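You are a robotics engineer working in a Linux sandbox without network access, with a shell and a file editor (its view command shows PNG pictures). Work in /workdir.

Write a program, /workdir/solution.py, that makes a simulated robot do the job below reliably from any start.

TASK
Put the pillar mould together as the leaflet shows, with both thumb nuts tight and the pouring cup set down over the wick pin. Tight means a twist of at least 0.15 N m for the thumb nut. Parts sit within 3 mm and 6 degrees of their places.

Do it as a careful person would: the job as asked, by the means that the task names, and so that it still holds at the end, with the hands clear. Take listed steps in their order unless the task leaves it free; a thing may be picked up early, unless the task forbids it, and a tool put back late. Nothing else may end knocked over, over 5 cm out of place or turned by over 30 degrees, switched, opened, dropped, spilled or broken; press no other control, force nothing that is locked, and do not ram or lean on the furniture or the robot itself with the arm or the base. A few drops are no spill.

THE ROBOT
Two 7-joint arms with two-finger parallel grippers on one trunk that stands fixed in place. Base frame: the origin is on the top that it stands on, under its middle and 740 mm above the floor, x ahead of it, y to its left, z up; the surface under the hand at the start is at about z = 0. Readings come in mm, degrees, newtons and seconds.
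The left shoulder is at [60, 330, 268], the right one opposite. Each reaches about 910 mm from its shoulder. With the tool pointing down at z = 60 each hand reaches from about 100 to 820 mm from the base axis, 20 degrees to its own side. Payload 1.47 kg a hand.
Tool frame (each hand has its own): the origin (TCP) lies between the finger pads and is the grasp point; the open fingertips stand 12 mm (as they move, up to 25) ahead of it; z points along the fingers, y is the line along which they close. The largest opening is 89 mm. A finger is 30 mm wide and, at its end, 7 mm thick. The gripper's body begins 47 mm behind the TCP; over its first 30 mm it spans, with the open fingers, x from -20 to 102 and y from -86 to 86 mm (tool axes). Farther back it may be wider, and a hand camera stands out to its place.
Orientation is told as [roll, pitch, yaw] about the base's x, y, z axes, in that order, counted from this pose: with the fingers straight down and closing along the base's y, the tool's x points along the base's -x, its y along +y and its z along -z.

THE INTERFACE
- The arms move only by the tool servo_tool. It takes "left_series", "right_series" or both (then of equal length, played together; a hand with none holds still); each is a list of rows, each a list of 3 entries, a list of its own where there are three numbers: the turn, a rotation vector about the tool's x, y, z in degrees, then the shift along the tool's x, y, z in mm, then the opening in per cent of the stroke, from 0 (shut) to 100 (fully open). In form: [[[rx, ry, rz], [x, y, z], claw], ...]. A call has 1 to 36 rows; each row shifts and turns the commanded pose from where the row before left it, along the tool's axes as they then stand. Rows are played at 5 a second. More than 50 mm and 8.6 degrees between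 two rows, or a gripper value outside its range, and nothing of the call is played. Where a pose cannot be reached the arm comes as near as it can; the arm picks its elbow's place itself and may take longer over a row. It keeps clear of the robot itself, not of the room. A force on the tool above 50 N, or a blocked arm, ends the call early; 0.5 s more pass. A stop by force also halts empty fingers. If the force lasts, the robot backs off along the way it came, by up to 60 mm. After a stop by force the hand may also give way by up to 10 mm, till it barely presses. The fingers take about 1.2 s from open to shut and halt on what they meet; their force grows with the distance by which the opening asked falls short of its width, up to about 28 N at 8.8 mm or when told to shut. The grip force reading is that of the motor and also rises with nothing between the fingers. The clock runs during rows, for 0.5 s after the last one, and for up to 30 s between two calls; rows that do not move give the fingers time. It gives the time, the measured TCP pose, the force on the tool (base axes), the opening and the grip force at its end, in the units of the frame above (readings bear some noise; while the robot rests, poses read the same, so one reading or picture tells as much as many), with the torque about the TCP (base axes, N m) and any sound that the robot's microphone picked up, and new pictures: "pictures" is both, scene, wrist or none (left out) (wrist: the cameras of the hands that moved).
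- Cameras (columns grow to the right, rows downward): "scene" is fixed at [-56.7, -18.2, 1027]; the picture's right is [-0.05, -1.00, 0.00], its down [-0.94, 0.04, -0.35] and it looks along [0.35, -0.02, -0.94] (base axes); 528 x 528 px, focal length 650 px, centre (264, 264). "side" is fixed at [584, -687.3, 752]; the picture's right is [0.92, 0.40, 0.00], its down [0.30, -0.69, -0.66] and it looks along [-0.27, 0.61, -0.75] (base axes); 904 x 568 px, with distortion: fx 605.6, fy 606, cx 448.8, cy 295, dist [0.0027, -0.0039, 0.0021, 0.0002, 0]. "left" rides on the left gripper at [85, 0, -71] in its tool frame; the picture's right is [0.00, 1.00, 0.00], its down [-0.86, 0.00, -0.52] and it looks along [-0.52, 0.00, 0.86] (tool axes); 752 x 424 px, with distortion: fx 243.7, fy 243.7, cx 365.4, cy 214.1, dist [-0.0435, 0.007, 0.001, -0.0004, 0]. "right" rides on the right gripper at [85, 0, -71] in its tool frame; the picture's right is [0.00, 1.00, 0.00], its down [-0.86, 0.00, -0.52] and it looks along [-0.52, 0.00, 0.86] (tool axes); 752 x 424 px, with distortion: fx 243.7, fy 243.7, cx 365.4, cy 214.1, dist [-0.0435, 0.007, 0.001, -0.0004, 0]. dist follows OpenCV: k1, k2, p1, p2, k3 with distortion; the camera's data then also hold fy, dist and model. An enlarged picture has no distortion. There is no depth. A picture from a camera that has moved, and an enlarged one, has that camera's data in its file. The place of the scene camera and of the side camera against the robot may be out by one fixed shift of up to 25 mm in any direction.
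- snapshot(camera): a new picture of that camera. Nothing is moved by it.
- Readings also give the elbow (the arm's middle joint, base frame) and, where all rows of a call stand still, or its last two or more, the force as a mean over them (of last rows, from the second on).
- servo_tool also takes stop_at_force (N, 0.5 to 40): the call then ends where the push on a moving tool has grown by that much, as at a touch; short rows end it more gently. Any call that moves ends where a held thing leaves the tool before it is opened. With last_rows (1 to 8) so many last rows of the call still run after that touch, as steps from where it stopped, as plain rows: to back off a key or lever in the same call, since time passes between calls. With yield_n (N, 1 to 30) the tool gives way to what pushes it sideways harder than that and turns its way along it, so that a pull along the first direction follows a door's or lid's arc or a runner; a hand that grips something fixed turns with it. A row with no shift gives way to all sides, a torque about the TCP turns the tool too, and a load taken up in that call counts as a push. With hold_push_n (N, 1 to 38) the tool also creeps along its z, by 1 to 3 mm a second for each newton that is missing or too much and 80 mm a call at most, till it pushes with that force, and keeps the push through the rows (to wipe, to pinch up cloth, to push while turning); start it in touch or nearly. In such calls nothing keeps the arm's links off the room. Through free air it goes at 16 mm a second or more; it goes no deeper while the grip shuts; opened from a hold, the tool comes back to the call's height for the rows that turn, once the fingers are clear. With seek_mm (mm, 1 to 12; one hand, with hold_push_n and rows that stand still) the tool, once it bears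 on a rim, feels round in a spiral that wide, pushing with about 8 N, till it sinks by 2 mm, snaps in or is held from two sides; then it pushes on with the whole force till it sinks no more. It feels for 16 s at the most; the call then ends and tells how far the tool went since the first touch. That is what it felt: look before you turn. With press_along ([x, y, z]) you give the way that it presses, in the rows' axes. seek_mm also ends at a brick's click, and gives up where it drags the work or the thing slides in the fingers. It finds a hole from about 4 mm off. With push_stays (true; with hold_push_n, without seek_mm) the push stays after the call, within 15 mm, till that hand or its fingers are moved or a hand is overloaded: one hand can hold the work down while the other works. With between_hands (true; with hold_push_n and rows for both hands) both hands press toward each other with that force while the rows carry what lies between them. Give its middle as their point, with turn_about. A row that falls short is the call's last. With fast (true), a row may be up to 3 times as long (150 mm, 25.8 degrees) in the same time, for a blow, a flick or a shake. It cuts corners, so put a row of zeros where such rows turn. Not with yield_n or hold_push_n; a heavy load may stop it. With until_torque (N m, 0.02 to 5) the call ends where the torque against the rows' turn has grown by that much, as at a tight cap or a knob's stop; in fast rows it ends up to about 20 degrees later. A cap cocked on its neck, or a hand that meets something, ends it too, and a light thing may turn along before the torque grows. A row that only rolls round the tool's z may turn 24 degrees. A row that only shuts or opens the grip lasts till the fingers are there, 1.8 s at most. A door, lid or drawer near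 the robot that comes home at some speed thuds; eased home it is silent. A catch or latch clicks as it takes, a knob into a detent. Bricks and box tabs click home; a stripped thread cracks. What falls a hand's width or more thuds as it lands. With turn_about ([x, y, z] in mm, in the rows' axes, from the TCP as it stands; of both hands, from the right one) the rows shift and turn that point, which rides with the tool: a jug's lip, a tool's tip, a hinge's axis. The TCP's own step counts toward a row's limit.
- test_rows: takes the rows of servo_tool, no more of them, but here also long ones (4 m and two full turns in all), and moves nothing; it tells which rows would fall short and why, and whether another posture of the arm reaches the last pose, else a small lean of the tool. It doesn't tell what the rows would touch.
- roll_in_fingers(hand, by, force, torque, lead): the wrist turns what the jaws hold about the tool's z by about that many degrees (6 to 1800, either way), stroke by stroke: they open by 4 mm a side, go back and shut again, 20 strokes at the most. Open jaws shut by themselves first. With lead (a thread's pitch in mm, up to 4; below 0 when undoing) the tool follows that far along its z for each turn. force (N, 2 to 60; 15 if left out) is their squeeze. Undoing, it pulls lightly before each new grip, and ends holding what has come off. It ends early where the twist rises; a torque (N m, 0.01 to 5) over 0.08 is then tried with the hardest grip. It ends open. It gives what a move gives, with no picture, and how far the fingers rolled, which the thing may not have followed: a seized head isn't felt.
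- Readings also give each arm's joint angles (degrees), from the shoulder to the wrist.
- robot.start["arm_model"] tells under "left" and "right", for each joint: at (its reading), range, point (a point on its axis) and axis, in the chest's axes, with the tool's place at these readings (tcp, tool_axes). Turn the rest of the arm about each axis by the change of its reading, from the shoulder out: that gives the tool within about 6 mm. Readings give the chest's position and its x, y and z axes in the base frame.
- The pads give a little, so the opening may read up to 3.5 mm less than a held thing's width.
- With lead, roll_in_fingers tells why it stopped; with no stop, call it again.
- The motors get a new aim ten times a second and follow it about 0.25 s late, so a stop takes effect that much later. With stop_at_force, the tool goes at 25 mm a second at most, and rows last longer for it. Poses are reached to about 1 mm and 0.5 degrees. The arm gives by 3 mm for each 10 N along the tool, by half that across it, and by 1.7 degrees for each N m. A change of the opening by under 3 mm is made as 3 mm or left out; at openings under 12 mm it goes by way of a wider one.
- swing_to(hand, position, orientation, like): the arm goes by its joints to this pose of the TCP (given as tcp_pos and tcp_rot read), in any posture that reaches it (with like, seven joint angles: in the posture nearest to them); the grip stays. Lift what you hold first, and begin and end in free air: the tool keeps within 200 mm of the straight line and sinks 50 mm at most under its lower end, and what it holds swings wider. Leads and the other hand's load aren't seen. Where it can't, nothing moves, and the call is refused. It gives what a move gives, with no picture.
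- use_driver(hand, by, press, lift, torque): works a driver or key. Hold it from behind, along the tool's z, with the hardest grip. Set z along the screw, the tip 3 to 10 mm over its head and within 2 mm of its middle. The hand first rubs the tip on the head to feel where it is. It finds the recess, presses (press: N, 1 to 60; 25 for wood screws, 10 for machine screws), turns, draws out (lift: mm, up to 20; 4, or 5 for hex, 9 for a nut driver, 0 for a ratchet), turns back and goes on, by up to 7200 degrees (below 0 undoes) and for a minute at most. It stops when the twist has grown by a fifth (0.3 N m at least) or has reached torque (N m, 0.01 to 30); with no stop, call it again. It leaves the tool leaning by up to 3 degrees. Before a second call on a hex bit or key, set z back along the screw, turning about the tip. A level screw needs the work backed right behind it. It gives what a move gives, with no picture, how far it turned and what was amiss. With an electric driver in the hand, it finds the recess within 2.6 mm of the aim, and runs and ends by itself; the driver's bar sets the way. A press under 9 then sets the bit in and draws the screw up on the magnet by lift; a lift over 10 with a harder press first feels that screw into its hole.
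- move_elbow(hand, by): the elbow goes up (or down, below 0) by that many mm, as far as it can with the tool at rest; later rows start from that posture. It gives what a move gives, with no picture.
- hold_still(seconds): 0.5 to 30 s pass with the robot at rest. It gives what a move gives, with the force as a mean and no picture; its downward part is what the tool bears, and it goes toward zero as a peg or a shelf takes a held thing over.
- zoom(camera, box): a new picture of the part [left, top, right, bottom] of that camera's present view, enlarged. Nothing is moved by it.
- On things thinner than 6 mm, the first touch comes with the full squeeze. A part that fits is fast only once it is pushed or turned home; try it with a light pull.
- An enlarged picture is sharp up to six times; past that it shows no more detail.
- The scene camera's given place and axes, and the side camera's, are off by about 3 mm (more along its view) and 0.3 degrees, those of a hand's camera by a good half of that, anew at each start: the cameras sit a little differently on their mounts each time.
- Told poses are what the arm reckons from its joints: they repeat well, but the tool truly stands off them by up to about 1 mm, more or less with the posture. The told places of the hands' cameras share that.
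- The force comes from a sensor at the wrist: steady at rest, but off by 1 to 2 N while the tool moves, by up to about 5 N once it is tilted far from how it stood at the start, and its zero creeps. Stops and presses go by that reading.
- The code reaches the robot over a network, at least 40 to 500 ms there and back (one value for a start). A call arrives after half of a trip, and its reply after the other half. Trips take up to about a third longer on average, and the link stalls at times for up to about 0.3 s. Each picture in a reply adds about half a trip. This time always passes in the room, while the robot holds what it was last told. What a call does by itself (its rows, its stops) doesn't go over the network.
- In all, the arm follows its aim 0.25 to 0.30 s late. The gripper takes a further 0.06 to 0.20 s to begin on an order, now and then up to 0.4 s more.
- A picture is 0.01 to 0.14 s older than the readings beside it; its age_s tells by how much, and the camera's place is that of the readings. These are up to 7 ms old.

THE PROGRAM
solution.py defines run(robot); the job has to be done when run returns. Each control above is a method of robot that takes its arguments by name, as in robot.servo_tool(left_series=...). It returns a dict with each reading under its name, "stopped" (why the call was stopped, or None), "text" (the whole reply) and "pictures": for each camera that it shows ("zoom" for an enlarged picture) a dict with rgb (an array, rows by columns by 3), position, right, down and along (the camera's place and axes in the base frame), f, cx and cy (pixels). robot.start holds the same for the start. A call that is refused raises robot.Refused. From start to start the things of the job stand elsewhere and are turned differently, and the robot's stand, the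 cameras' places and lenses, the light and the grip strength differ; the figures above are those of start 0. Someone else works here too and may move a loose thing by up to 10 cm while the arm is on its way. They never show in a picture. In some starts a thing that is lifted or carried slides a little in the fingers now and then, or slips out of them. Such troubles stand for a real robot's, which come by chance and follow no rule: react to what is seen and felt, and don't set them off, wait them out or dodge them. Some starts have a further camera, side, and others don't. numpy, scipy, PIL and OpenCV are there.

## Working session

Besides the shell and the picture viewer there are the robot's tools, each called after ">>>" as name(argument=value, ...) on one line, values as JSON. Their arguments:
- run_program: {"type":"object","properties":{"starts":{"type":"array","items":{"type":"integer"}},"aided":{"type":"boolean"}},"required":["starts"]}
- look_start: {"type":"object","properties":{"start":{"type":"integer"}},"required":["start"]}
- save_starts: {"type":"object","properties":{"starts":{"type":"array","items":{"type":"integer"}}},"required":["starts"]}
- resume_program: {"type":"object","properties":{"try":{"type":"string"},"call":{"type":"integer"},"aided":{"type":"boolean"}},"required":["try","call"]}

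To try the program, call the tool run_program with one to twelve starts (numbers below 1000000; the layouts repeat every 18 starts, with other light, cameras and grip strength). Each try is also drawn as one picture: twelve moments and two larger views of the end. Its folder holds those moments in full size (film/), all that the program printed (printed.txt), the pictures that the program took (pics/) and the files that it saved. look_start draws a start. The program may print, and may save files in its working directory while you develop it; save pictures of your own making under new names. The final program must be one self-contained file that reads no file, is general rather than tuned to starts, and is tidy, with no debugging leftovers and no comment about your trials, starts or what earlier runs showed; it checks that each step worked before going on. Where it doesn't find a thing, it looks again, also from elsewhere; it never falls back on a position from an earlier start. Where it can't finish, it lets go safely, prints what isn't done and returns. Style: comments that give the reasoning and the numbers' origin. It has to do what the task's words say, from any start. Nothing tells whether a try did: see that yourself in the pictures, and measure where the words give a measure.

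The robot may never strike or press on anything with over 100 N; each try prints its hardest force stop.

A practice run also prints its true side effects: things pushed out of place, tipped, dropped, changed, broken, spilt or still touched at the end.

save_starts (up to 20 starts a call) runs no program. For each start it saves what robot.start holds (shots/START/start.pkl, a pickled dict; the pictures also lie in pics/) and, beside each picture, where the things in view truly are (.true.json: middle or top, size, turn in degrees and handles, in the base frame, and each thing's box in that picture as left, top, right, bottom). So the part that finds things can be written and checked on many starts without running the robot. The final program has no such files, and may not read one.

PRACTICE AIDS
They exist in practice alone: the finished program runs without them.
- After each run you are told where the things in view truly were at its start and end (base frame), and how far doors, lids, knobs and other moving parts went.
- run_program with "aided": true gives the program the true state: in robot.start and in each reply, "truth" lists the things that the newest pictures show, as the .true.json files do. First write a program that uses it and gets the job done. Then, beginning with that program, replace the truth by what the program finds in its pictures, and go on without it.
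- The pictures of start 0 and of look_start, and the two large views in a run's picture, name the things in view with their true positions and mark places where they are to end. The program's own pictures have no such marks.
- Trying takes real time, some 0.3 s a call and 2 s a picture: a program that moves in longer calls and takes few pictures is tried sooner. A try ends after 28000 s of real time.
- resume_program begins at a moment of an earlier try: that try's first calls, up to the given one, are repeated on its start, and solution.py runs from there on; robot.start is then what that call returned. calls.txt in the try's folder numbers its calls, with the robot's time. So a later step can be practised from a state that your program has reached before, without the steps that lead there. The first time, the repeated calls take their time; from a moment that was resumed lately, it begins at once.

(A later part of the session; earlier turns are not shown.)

View /workdir/runs/073_start236/film.png

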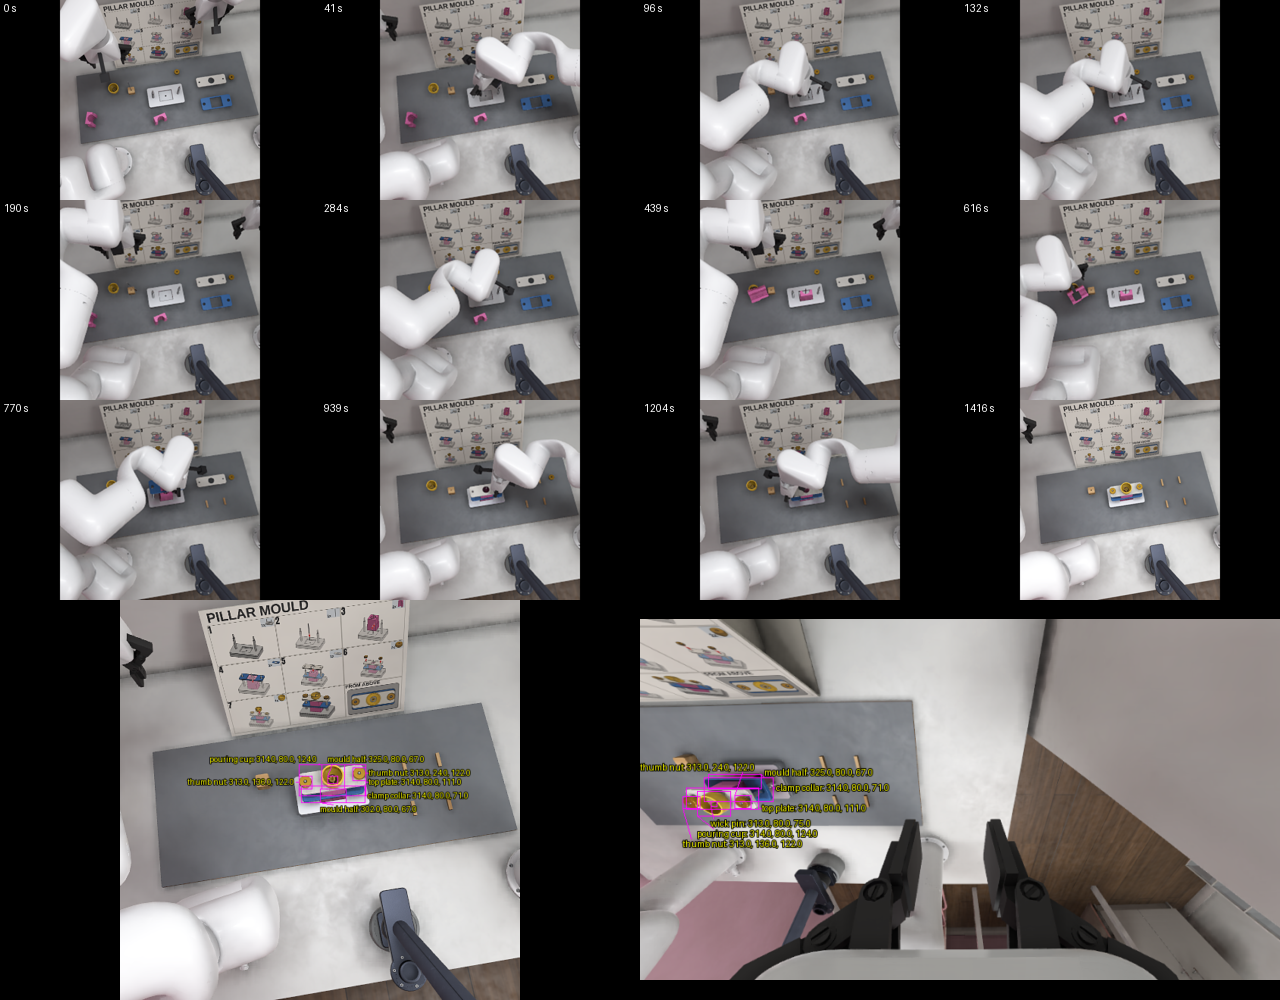

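```bash
cd /workdir && for d in runs/071_start* runs/073_start*; do echo "== $d $(cmp -s $d/solution.py solution.py && echo same || echo DIFF)"; cat $d/printed.txt; done
```

```text
== runs/071_start224 same
The mould is put together, both nuts are tight and the cup is on.
== runs/071_start225 same
Setback while trying to fit the first thumb nut: the thumb nut has slipped out of the fingers.
The mould is put together, both nuts are tight and the cup is on.
== runs/071_start226 same
The mould is put together, both nuts are tight and the cup is on.
== runs/071_start227 same
Setback while trying to fit the first mould half: the mould half has slipped out of the fingers.
Setback while trying to fit the top plate: the top plate has slipped out of the fingers.
The mould is put together, both nuts are tight and the cup is on.
== runs/071_start228 same
The mould is put together, both nuts are tight and the cup is on.
== runs/071_start229 same
The mould is put together, both nuts are tight and the cup is on.
== runs/071_start230 same
The mould is put together, both nuts are tight and the cup is on.
== runs/071_start231 same
Setback while trying to fit the second mould half: the mould half has slipped out of the fingers.
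The mould is put together, both nuts are tight and the cup is on.
== runs/071_start232 same
The mould is put together, both nuts are tight and the cup is on.
== runs/073_start233 same
Setback while trying to fit the second mould half: the left arm has no posture for a pose.
Setback while trying to fit the second mould half: the left arm has no posture for a pose.
Setback while trying to fit the second mould half: the mould half has slipped out of the fingers.
The mould is put together, both nuts are tight and the cup is on.
== runs/073_start234 same
The mould is put together, both nuts are tight and the cup is on.
== runs/073_start235 same
The mould is put together, both nuts are tight and the cup is on.
== runs/073_start236 same
Setback while trying to fit the wick pin: the wick pin does not go home.
Setback while trying to fit the first mould half: the mould half has slipped out of the fingers.
Setback while trying to fit the second mould half: the mould half has slipped out of the fingers.
Setback while trying to fit the second mould half: the fingers touched something beside the mould half.
Setback while trying to fit the second thumb nut: the thumb nut has slipped out of the fingers.
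The mould is put together, both nuts are tight and the cup is on.
== runs/073_start237 same
Setback while trying to fit the first thumb nut: the thumb nut has slipped out of the fingers.
Setback while trying to fit the second thumb nut: the left arm finds no way to a pose.
Setback while trying to fit the second thumb nut: the thumb nut has slipped out of the fingers.
Setback while trying to fit the second thumb nut: the thumb nut has slipped out of the fingers.
The mould is put together, both nuts are tight and the cup is on.
== runs/073_start238 same
The mould is put together, both nuts are tight and the cup is on.
== runs/073_start239 same
The mould is put together, both nuts are tight and the cup is on.
== runs/073_start240 same
Setback while trying to fit the first mould half: the first mould half is not on its seat.
The mould is put together, both nuts are tight and the cup is on.
== runs/073_start241 same
The mould is put together, both nuts are tight and the cup is on.
```

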